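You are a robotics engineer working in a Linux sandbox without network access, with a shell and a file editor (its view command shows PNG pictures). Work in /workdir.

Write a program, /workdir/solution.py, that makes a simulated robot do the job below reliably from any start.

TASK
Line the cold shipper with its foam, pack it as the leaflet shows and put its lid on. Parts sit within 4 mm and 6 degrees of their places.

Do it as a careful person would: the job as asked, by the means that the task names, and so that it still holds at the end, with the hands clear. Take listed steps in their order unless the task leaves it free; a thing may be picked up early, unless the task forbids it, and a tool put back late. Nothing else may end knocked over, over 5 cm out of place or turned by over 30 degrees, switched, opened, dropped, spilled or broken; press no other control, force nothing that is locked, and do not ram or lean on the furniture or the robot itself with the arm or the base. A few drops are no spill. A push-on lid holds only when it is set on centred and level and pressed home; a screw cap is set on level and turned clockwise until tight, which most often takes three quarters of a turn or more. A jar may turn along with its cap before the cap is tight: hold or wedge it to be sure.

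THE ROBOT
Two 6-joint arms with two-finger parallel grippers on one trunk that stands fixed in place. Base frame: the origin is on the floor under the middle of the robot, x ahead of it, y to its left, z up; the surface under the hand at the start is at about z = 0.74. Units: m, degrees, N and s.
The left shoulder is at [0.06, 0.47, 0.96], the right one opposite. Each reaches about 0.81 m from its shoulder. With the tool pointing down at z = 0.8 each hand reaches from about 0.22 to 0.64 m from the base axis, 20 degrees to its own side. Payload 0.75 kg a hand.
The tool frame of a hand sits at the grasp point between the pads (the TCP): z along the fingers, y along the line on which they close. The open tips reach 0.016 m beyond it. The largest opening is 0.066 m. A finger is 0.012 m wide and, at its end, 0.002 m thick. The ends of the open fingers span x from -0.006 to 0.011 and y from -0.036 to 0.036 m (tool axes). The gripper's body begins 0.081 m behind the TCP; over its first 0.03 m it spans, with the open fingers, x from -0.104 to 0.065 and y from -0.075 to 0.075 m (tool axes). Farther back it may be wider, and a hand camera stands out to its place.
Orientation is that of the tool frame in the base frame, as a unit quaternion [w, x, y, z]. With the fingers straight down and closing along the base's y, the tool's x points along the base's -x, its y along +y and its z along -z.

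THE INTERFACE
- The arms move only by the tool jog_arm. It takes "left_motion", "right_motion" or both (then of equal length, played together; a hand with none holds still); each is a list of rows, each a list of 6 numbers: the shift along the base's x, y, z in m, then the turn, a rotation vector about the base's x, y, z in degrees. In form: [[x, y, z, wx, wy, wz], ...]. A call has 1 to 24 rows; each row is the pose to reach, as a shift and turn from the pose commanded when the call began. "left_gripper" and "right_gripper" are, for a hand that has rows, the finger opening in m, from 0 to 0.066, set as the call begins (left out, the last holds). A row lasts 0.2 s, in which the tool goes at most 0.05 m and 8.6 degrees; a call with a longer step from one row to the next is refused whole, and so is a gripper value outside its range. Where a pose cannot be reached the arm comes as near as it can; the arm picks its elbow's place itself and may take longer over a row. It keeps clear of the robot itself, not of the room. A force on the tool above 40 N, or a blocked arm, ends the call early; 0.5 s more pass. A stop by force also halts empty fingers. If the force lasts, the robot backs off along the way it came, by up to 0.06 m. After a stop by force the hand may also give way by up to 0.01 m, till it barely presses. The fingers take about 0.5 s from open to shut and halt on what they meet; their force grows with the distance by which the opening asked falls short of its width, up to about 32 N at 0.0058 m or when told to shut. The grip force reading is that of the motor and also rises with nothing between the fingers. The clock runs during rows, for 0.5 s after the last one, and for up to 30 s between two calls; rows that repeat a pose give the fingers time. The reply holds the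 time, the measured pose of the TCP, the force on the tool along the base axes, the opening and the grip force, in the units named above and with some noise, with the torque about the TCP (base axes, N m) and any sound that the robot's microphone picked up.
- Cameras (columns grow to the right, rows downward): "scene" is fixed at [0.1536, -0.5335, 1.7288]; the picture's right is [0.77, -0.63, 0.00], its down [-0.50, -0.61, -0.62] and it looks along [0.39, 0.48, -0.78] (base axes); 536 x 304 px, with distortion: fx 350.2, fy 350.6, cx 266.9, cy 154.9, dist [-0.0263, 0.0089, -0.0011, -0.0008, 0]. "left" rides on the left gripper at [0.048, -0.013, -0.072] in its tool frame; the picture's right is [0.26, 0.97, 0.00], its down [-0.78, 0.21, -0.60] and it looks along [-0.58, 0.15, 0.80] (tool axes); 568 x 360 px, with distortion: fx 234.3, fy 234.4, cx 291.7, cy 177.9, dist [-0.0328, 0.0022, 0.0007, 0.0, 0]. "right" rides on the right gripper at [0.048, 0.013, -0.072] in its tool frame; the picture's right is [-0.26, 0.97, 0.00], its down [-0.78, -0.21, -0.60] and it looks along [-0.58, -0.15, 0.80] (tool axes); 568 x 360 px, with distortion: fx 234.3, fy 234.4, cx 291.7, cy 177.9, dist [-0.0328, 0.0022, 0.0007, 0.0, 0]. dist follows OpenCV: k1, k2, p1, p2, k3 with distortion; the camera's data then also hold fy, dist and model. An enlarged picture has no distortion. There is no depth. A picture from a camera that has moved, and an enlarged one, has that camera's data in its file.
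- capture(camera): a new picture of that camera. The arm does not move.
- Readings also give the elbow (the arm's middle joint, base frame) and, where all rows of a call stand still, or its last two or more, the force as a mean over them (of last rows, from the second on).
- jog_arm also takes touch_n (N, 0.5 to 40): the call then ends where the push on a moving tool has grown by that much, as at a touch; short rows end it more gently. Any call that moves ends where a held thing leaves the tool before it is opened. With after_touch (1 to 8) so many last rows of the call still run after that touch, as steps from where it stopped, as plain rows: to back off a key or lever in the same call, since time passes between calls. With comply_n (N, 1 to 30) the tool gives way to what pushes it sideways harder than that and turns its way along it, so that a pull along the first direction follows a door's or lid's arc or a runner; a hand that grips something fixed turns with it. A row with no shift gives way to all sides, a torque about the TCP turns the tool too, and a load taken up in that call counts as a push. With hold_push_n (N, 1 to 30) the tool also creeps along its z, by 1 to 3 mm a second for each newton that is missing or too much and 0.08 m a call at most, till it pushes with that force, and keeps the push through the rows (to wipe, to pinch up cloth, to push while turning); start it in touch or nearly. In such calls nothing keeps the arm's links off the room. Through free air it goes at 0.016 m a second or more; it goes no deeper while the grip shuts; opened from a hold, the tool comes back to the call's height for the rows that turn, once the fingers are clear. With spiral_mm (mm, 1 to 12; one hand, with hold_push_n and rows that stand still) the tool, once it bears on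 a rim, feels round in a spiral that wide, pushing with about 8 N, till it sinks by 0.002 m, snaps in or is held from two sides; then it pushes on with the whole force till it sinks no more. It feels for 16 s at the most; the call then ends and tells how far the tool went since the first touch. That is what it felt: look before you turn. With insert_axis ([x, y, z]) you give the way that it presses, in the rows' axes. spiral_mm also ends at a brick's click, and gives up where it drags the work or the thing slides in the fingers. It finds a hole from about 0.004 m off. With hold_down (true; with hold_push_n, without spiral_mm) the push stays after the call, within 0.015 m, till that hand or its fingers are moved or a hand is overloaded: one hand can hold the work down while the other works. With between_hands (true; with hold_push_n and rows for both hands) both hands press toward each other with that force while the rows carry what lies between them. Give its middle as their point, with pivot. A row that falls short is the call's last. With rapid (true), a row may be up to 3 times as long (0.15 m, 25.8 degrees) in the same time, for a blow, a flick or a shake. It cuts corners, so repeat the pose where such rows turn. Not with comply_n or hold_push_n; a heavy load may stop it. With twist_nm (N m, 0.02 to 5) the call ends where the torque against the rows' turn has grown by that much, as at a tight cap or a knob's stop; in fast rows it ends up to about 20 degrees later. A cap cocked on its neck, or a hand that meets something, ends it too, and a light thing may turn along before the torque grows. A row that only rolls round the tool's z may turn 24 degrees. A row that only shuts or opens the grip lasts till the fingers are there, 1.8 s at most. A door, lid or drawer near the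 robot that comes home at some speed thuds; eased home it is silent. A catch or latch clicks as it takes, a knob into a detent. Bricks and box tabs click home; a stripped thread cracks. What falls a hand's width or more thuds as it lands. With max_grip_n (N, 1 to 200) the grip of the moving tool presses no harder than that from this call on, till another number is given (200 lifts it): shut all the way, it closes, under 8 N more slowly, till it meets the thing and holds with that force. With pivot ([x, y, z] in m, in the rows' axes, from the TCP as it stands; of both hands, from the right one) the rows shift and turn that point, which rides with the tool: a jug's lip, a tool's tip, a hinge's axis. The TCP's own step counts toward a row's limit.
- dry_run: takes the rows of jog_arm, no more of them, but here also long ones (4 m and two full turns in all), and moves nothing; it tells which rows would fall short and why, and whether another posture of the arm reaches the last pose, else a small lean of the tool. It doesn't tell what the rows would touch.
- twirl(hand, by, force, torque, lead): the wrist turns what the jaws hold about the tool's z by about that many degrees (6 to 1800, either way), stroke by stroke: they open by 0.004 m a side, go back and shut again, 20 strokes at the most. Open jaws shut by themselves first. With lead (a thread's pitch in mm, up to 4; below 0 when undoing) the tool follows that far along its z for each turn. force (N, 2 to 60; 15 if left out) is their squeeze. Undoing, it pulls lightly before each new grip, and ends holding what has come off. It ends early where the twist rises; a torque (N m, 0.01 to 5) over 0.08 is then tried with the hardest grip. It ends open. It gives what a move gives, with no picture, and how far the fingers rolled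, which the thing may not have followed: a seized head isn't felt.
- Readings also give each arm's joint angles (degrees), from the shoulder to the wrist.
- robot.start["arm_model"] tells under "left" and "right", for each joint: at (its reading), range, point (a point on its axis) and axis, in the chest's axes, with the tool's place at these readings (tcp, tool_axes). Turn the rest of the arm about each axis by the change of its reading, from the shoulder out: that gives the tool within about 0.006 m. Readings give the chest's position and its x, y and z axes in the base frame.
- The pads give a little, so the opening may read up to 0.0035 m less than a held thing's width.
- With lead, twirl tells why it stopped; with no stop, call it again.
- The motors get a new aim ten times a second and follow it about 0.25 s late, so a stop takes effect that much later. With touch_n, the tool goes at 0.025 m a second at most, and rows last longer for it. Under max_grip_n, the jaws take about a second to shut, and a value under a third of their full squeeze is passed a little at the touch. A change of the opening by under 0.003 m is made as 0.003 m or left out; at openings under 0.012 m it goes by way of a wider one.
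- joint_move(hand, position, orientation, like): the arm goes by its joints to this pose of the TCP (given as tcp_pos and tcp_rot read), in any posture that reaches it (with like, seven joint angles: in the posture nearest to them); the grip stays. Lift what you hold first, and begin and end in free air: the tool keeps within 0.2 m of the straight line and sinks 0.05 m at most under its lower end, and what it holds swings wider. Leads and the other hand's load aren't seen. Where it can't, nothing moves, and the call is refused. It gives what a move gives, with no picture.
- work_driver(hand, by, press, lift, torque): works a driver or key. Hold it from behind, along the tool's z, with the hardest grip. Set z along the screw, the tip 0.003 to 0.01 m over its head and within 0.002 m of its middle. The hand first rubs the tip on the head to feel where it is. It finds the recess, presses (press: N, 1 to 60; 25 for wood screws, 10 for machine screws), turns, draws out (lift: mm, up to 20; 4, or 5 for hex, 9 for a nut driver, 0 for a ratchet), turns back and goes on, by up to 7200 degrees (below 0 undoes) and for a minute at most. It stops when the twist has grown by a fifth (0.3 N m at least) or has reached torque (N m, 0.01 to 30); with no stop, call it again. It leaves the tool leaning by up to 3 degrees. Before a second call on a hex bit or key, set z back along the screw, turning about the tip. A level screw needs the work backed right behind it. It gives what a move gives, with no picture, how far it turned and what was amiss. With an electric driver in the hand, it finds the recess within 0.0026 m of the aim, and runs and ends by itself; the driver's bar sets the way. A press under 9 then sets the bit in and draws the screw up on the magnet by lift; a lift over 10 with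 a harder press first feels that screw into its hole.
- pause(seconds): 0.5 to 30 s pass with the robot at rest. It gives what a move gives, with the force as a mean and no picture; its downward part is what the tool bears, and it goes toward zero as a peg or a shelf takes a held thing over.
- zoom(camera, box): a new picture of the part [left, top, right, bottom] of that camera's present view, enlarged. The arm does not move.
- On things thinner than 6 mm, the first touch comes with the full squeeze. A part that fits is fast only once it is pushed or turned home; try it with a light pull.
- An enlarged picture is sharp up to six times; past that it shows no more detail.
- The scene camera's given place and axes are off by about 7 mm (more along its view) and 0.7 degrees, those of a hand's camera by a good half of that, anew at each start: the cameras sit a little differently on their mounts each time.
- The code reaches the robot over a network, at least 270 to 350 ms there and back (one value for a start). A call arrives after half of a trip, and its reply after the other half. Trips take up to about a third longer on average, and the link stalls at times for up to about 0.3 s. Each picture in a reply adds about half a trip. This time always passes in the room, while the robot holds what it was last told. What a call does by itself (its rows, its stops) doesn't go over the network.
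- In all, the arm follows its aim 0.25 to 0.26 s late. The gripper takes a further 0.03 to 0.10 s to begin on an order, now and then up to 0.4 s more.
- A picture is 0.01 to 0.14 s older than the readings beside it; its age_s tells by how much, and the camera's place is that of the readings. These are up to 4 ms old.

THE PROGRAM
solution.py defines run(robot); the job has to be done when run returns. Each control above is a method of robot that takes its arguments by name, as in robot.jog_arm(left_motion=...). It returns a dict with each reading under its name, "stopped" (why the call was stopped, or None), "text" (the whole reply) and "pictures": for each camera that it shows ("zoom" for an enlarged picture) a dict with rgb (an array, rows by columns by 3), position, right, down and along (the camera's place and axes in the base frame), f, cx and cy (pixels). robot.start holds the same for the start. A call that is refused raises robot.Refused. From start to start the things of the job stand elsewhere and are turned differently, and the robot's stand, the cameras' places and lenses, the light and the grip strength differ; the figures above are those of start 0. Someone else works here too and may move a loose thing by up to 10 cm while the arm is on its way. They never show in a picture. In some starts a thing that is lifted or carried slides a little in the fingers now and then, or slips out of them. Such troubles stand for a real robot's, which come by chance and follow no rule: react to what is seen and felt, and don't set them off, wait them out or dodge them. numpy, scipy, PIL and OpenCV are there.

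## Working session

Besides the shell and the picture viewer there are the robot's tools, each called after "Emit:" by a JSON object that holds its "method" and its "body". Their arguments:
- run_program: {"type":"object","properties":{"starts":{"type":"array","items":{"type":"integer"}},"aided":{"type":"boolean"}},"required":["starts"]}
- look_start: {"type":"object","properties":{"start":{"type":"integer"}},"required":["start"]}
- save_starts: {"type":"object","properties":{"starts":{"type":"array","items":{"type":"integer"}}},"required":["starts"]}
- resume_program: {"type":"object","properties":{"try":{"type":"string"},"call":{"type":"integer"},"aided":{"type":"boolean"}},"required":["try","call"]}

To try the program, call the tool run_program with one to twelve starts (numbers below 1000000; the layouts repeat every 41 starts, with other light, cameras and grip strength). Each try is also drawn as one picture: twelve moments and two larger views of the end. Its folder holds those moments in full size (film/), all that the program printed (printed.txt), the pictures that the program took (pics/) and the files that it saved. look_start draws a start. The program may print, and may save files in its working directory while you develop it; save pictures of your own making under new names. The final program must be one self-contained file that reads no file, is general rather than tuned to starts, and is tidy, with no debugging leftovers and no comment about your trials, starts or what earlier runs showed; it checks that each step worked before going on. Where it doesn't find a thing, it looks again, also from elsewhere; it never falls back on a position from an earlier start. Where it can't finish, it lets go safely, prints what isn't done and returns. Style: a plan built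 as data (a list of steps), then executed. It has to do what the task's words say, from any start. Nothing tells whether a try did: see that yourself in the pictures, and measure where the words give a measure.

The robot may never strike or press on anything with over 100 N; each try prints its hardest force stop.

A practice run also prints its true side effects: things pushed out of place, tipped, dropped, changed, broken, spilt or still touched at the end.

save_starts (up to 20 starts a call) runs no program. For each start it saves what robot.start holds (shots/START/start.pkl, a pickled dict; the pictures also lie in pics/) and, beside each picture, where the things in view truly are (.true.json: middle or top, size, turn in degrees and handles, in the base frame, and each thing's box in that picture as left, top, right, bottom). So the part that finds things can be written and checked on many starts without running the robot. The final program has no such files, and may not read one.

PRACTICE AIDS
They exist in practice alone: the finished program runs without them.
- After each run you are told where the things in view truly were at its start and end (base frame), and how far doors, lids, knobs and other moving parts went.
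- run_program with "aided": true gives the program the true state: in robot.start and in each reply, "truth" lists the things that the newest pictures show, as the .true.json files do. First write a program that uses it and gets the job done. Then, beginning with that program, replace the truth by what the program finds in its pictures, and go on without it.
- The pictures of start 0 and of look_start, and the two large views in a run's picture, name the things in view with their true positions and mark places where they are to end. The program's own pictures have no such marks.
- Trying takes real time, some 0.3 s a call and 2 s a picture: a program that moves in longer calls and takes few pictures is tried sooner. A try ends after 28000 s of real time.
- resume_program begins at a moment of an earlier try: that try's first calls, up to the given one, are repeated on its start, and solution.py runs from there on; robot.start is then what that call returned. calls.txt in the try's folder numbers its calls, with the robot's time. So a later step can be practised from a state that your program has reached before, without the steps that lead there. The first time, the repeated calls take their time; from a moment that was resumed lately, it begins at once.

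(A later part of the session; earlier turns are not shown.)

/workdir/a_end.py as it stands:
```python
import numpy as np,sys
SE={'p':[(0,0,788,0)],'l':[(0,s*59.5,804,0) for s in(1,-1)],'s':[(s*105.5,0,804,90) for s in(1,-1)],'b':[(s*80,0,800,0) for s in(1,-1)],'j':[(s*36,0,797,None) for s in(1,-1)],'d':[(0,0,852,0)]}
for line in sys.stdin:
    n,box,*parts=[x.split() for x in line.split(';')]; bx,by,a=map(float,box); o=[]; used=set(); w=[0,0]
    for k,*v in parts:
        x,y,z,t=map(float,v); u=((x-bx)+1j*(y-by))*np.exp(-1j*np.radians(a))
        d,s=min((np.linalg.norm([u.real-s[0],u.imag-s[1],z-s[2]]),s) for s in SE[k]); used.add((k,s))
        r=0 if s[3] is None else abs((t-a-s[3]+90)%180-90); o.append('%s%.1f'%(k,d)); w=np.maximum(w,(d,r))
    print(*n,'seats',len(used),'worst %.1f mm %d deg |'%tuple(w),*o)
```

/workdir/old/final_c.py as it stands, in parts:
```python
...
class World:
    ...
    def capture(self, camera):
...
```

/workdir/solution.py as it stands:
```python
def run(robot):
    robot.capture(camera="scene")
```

Emit:
{"method": "resume_program", "body": {"try": "045_start10252", "call": 712}}

```text
start 10252: the program ran to its end; ended at 1196 s after 1 calls; force stops 0; side effects: none; picture: runs/046_start10252/film.png
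truly, at the start (base frame, m): cold shipper middle [0.485, 0.078, 0.781], turned -43.0 degrees; foam floor pad middle [0.343, 0.394, 0.784], turned -103.0 degrees; long foam panel middle [0.59, 0.38, 0.788], turned -90.0 degrees; short foam panel middle [0.48, 0.444, 0.788], turned -90.0 degrees; ice brick middle [0.385, -0.101, 0.784], turned -85.0 degrees; frozen pesto jar middle [0.404, -0.241, 0.781], turned -71.0 degrees; long foam panel middle [0.535, 0.38, 0.788], turned -90.0 degrees; short foam panel middle [0.48, 0.316, 0.788], turned -90.0 degrees; ice brick middle [0.332, -0.154, 0.784], turned -92.0 degrees; frozen pesto jar middle [0.35, -0.357, 0.781], turned 98.0 degrees; shipper lid middle [0.548, -0.221, 0.768], turned -100.0 degrees
truly, at the end (base frame, m): cold shipper middle [0.331, 0.27, 0.781], turned -89.0 degrees; foam floor pad middle [0.332, 0.27, 0.788], turned -89.0 degrees; long foam panel middle [0.271, 0.27, 0.804], turned -89.0 degrees; short foam panel middle [0.331, 0.376, 0.804], turned 1.0 degrees; ice brick middle [0.332, 0.191, 0.8], turned 91.0 degrees; frozen pesto jar middle [0.332, 0.235, 0.797], turned 4.0 degrees; long foam panel middle [0.391, 0.271, 0.804], turned -89.0 degrees; short foam panel middle [0.334, 0.165, 0.804], turned 1.0 degrees; ice brick middle [0.331, 0.35, 0.8], turned -89.0 degrees; frozen pesto jar middle [0.331, 0.306, 0.797], turned 155.0 degrees; shipper lid middle [0.311, -0.087, 0.768], turned -91.0 degrees; frozen sausage stromboli middle [0.475, -0.458, 0.756], turned -87.0 degrees; brown pizza box lid flap middle [0.43, -0.542, 0.741], turned to 0.0 degrees (shut 90.0, open 0.0); brown pizza box left lid wing middle [0.314, -0.66, 0.741], turned to 0.0 degrees (shut 90.0, open 0.0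); brown pizza box lid middle [0.43, -0.663, 0.741], turned to -0.0 degrees (shut 90.0, open 0.0)
truly, parts that move: brown pizza box lid flap turns from 90 (shut) to 0 (open) degrees: 0 at the start, 0 to 0 on the way, 0 at the end; brown pizza box left lid wing turns from 90 (shut) to 0 (open) degrees: 0 at the start, 0 to 0 on the way, 0 at the end; brown pizza box lid turns from 90 (shut) to 0 (open) degrees: -0 at the start, -0 to -0 on the way, -0 at the end; brown pizza box left back ear turns from 90 (shut) to 0 (open) degrees: 0 at the start, 0 to 0 on the way, 0 at the end; brown pizza box back wall turns from 90 (shut) to 0 (open) degrees: -0 at the start, -0 to -0 on the way, -0 at the end; brown pizza box left side turns from 90 (shut) to 0 (open) degrees: 0 at the start, 0 to 0 on the way, 0 at the end; brown pizza box right lid wing turns from 90 (shut) to 0 (open) degrees: 0 at the start, 0 to 0 on the way, 0 at the end
```

Emit:
{"method": "resume_program", "body": {"try": "045_start10542", "call": 618}}

```text
start 10542: the program ran to its end; ended at 965 s after 1 calls; force stops 0; side effects: none; picture: runs/047_start10542/film.png
truly, at the start (base frame, m): cold shipper middle [0.538, 0.046, 0.781], turned 1.0 degrees; foam floor pad middle [0.445, 0.405, 0.784], turned -86.0 degrees; long foam panel middle [0.69, 0.38, 0.788], turned -90.0 degrees; short foam panel middle [0.58, 0.444, 0.788], turned -90.0 degrees; ice brick middle [0.432, -0.109, 0.784], turned -87.0 degrees; frozen pesto jar middle [0.494, -0.257, 0.781], turned -96.0 degrees; long foam panel middle [0.635, 0.38, 0.788], turned -90.0 degrees; short foam panel middle [0.58, 0.316, 0.788], turned -90.0 degrees; ice brick middle [0.462, -0.171, 0.784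], turned -75.0 degrees; frozen pesto jar middle [0.405, -0.308, 0.781], turned 90.0 degrees; shipper lid middle [0.631, -0.243, 0.768], turned -93.0 degrees
truly, at the end (base frame, m): cold shipper middle [0.418, 0.121, 0.781], turned -88.0 degrees; foam floor pad middle [0.418, 0.121, 0.788], turned -88.0 degrees; long foam panel middle [0.36, 0.12, 0.804], turned -88.0 degrees; short foam panel middle [0.416, 0.226, 0.804], turned 2.0 degrees; ice brick middle [0.419, 0.041, 0.8], turned -88.0 degrees; frozen pesto jar middle [0.416, 0.156, 0.797], turned 11.0 degrees; long foam panel middle [0.478, 0.122, 0.804], turned -88.0 degrees; short foam panel middle [0.423, 0.016, 0.804], turned 2.0 degrees; ice brick middle [0.414, 0.201, 0.8], turned 92.0 degrees; shipper lid middle [0.422, 0.12, 0.852], turned -88.0 degrees; cold shipper leaflet middle [0.836, -0.028, 0.873], turned -90.0 degrees
truly, parts that move: brown pizza box left lid wing turns from 90 (shut) to 0 (open) degrees: 0 at the start, 0 to 0 on the way, 0 at the end; brown pizza box lid flap turns from 90 (shut) to 0 (open) degrees: 0 at the start, 0 to 0 on the way, 0 at the end; brown pizza box left back ear turns from 90 (shut) to 0 (open) degrees: 0 at the start, 0 to 0 on the way, 0 at the end; brown pizza box left side turns from 90 (shut) to 0 (open) degrees: 0 at the start, 0 to 0 on the way, 0 at the end; brown pizza box lid turns from 90 (shut) to 0 (open) degrees: -0 at the start, -0 to -0 on the way, -0 at the end; brown pizza box back wall turns from 90 (shut) to 0 (open) degrees: -0 at the start, -0 to -0 on the way, -0 at the end; brown pizza box right lid wing turns from 90 (shut) to 0 (open) degrees: 0 at the start, 0 to 0 on the way, 0 at the end
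```

Emit:
{"method": "resume_program", "body": {"try": "045_start11704", "call": 562}}

```text
start 11704: the program ran to its end; ended at 909 s after 1 calls; force stops 0; side effects: none; picture: runs/048_start11704/film.png
truly, at the start (base frame, m): cold shipper middle [0.545, 0.117, 0.781], turned -114.0 degrees; foam floor pad middle [0.406, 0.432, 0.784], turned 86.0 degrees; long foam panel middle [0.64, 0.43, 0.788], turned -90.0 degrees; short foam panel middle [0.53, 0.494, 0.788], turned -90.0 degrees; ice brick middle [0.403, -0.069, 0.784], turned -91.0 degrees; frozen pesto jar middle [0.38, 0.049, 0.781], turned -96.0 degrees; long foam panel middle [0.585, 0.43, 0.788], turned -90.0 degrees; short foam panel middle [0.53, 0.366, 0.788], turned -90.0 degrees; ice brick middle [0.534, -0.066, 0.784], turned -89.0 degrees; frozen pesto jar middle [0.305, -0.043, 0.781], turned -27.0 degrees; shipper lid middle [0.667, -0.225, 0.768], turned -100.0 degrees
truly, at the end (base frame, m): cold shipper middle [0.43, 0.178, 0.781], turned -25.0 degrees; foam floor pad middle [0.431, 0.179, 0.788], turned -25.0 degrees; long foam panel middle [0.455, 0.233, 0.804], turned -25.0 degrees; short foam panel middle [0.526, 0.134, 0.804], turned 65.0 degrees; ice brick middle [0.359, 0.213, 0.8], turned -25.0 degrees; frozen pesto jar middle [0.398, 0.194, 0.797], turned -115.0 degrees; long foam panel middle [0.405, 0.126, 0.804], turned -25.0 degrees; short foam panel middle [0.334, 0.225, 0.804], turned -115.0 degrees; ice brick middle [0.503, 0.146, 0.8], turned -25.0 degrees; frozen pesto jar middle [0.464, 0.164, 0.797], turned 66.0 degrees; shipper lid middle [0.396, -0.107, 0.768], turned -90.0 degrees; frozen sausage stromboli middle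 [0.525, -0.408, 0.756], turned -87.0 degrees; brown pizza box lid flap middle [0.48, -0.492, 0.741], turned to 0.0 degrees (shut 90.0, open 0.0); brown pizza box left lid wing middle [0.364, -0.61, 0.741], turned to 0.0 degrees (shut 90.0, open 0.0); brown pizza box lid middle [0.48, -0.613, 0.741], turned to -0.0 degrees (shut 90.0, open 0.0); brown pizza box right lid wing middle [0.596, -0.61, 0.741], turned to 0.0 degrees (shut 90.0, open 0.0)
truly, parts that move: brown pizza box lid flap turns from 90 (shut) to 0 (open) degrees: 0 at the start, 0 to 0 on the way, 0 at the end; brown pizza box left lid wing turns from 90 (shut) to 0 (open) degrees: 0 at the start, 0 to 0 on the way, 0 at the end; brown pizza box lid turns from 90 (shut) to 0 (open) degrees: -0 at the start, -0 to -0 on the way, -0 at the end; brown pizza box left back ear turns from 90 (shut) to 0 (open) degrees: 0 at the start, 0 to 0 on the way, 0 at the end; brown pizza box left side turns from 90 (shut) to 0 (open) degrees: 0 at the start, 0 to 0 on the way, 0 at the end; brown pizza box back wall turns from 90 (shut) to 0 (open) degrees: -0 at the start, -0 to -0 on the way, -0 at the end; brown pizza box right lid wing turns from 90 (shut) to 0 (open) degrees: 0 at the start, 0 to 0 on the way, 0 at the end
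```

Emit:
{"method": "resume_program", "body": {"try": "045_start11995", "call": 514}}

```text
start 11995: the program ran to its end; ended at 825 s after 1 calls; force stops 0; side effects: none; picture: runs/049_start11995/film.png
truly, at the start (base frame, m): cold shipper middle [0.437, 0.115, 0.781], turned -8.0 degrees; foam floor pad middle [0.391, 0.341, 0.784], turned -92.0 degrees; long foam panel middle [0.64, 0.33, 0.788], turned -90.0 degrees; short foam panel middle [0.53, 0.394, 0.788], turned -90.0 degrees; ice brick middle [0.477, -0.059, 0.784], turned -75.0 degrees; frozen pesto jar middle [0.64, 0.044, 0.781], turned -36.0 degrees; long foam panel middle [0.585, 0.33, 0.788], turned -90.0 degrees; short foam panel middle [0.53, 0.266, 0.788], turned -90.0 degrees; ice brick middle [0.459, -0.13, 0.784], turned -123.0 degrees; frozen pesto jar middle [0.317, -0.226, 0.781], turned -90.0 degrees; shipper lid middle [0.612, -0.274, 0.768], turned -82.0 degrees
truly, at the end (base frame, m): cold shipper middle [0.414, -0.066, 0.781], turned 7.0 degrees; foam floor pad middle [0.414, -0.066, 0.788], turned -173.0 degrees; long foam panel middle [0.422, -0.125, 0.804], turned 7.0 degrees; short foam panel middle [0.308, -0.08, 0.804], turned -83.0 degrees; ice brick middle [0.493, -0.056, 0.8], turned 7.0 degrees; frozen pesto jar middle [0.377, -0.071, 0.797], turned -168.0 degrees; long foam panel middle [0.405, -0.006, 0.804], turned 7.0 degrees; short foam panel middle [0.518, -0.053, 0.804], turned -83.0 degrees; ice brick middle [0.334, -0.076, 0.8], turned -173.0 degrees; frozen pesto jar middle [0.448, -0.061, 0.797], turned -74.0 degrees; shipper lid middle [0.612, -0.274, 0.768], turned -82.0 degrees; cold shipper leaflet middle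 [0.831, -0.033, 0.873], turned -95.0 degrees; frozen sausage stromboli middle [0.525, -0.508, 0.756], turned -87.0 degrees; brown pizza box lid flap middle [0.48, -0.592, 0.741], turned to 0.0 degrees (shut 90.0, open 0.0)
truly, parts that move: brown pizza box lid flap turns from 90 (shut) to 0 (open) degrees: 0 at the start, 0 to 0 on the way, 0 at the end; brown pizza box left lid wing turns from 90 (shut) to 0 (open) degrees: 0 at the start, 0 to 0 on the way, 0 at the end; brown pizza box left back ear turns from 90 (shut) to 0 (open) degrees: 0 at the start, 0 to 0 on the way, 0 at the end; brown pizza box lid turns from 90 (shut) to 0 (open) degrees: -0 at the start, -0 to -0 on the way, -0 at the end; brown pizza box back wall turns from 90 (shut) to 0 (open) degrees: -0 at the start, -0 to -0 on the way, -0 at the end
```

Emit:
{"method": "resume_program", "body": {"try": "045_start12285", "call": 569}}

```text
start 12285: the program ran to its end; ended at 950 s after 1 calls; force stops 0; side effects: none; picture: runs/050_start12285/film.png
truly, at the start (base frame, m): cold shipper middle [0.47, 0.086, 0.781], turned -9.0 degrees; foam floor pad middle [0.412, 0.391, 0.784], turned -86.0 degrees; long foam panel middle [0.64, 0.38, 0.788], turned -90.0 degrees; short foam panel middle [0.53, 0.444, 0.788], turned -90.0 degrees; ice brick middle [0.42, -0.088, 0.784], turned -86.0 degrees; frozen pesto jar middle [0.443, -0.264, 0.781], turned -84.0 degrees; long foam panel middle [0.585, 0.38, 0.788], turned -90.0 degrees; short foam panel middle [0.53, 0.316, 0.788], turned -90.0 degrees; ice brick middle [0.447, -0.156, 0.784], turned -108.0 degrees; frozen pesto jar middle [0.398, -0.351, 0.781], turned 138.0 degrees; shipper lid middle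 [0.604, -0.165, 0.768], turned -99.0 degrees
truly, at the end (base frame, m): cold shipper middle [0.376, 0.098, 0.781], turned -99.0 degrees; foam floor pad middle [0.377, 0.099, 0.788], turned -99.0 degrees; long foam panel middle [0.317, 0.107, 0.804], turned -99.0 degrees; ice brick middle [0.364, 0.019, 0.8], turned -99.0 degrees; frozen pesto jar middle [0.371, 0.063, 0.797], turned -95.0 degrees; long foam panel middle [0.435, 0.088, 0.804], turned -99.0 degrees; short foam panel middle [0.36, -0.006, 0.804], turned -9.0 degrees; ice brick middle [0.389, 0.178, 0.8], turned 81.0 degrees; frozen pesto jar middle [0.382, 0.134, 0.797], turned 112.0 degrees; shipper lid middle [0.541, -0.184, 0.768], turned -98.0 degrees; frozen sausage stromboli middle [0.525, -0.458, 0.756], turned -87.0 degrees; cold shipper leaflet middle [0.825, 0.017, 0.873], turned -85.0 degrees; brown pizza box lid flap middle [0.48, -0.542, 0.741], turned to 0.0 degrees (shut 90.0, open 0.0)
truly, parts that move: brown pizza box lid flap turns from 90 (shut) to 0 (open) degrees: 0 at the start, 0 to 0 on the way, 0 at the end; brown pizza box left lid wing turns from 90 (shut) to 0 (open) degrees: 0 at the start, 0 to 0 on the way, 0 at the end; brown pizza box lid turns from 90 (shut) to 0 (open) degrees: -0 at the start, -0 to -0 on the way, -0 at the end; brown pizza box back wall turns from 90 (shut) to 0 (open) degrees: -0 at the start, -0 to -0 on the way, -0 at the end; brown pizza box right lid wing turns from 90 (shut) to 0 (open) degrees: 0 at the start, 0 to 0 on the way, 0 at the end
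```

Emit:
{"method": "resume_program", "body": {"try": "045_start13447", "call": 536}}

```text
start 13447: the program ran to its end; ended at 845 s after 1 calls; force stops 0; side effects: ship lid is still touched; picture: runs/051_start13447/film.png
truly, at the start (base frame, m): cold shipper middle [0.481, 0.046, 0.781], turned -171.0 degrees; foam floor pad middle [0.382, 0.279, 0.784], turned -91.0 degrees; long foam panel middle [0.64, 0.33, 0.788], turned -90.0 degrees; short foam panel middle [0.53, 0.394, 0.788], turned -90.0 degrees; ice brick middle [0.441, -0.13, 0.784], turned -114.0 degrees; frozen pesto jar middle [0.451, -0.327, 0.781], turned 57.0 degrees; long foam panel middle [0.585, 0.33, 0.788], turned -90.0 degrees; short foam panel middle [0.53, 0.266, 0.788], turned -90.0 degrees; ice brick middle [0.383, -0.24, 0.784], turned -125.0 degrees; frozen pesto jar middle [0.435, -0.429, 0.781], turned 23.0 degrees; shipper lid middle [0.666, -0.289, 0.768], turned 161.0 degrees
truly, at the end (base frame, m): cold shipper middle [0.381, -0.055, 0.781], turned -96.0 degrees; foam floor pad middle [0.381, -0.055, 0.788], turned -96.0 degrees; long foam panel middle [0.441, -0.062, 0.804], turned -96.0 degrees; short foam panel middle [0.369, -0.16, 0.804], turned -6.0 degrees; ice brick middle [0.389, 0.025, 0.8], turned 84.0 degrees; frozen pesto jar middle [0.384, -0.018, 0.797], turned 147.0 degrees; long foam panel middle [0.321, -0.049, 0.804], turned -96.0 degrees; short foam panel middle [0.391, 0.05, 0.804], turned -6.0 degrees; ice brick middle [0.372, -0.135, 0.8], turned -96.0 degrees; frozen pesto jar middle [0.377, -0.091, 0.797], turned 112.0 degrees; shipper lid middle [0.525, -0.17, 0.9], turned -148.0 degrees; frozen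 sausage stromboli middle [0.525, -0.508, 0.756], turned -87.0 degrees; cold shipper leaflet middle [0.842, 0.086, 0.873], turned -82.0 degrees
truly, parts that move: brown pizza box lid flap turns from 90 (shut) to 0 (open) degrees: 0 at the start, 0 to 0 on the way, 0 at the end; brown pizza box left lid wing turns from 90 (shut) to 0 (open) degrees: 0 at the start, 0 to 0 on the way, 0 at the end; brown pizza box lid turns from 90 (shut) to 0 (open) degrees: -0 at the start, -0 to -0 on the way, -0 at the end; brown pizza box back wall turns from 90 (shut) to 0 (open) degrees: -0 at the start, -0 to -0 on the way, -0 at the end; brown pizza box right lid wing turns from 90 (shut) to 0 (open) degrees: 0 at the start, 0 to 0 on the way, 0 at the end
```

```bash
cd /workdir && cp old/final_c.py solution.py && md5sum solution.py
```

```text
c9ed0e425bd5f36eb79a6f87bc463a86  solution.py
```

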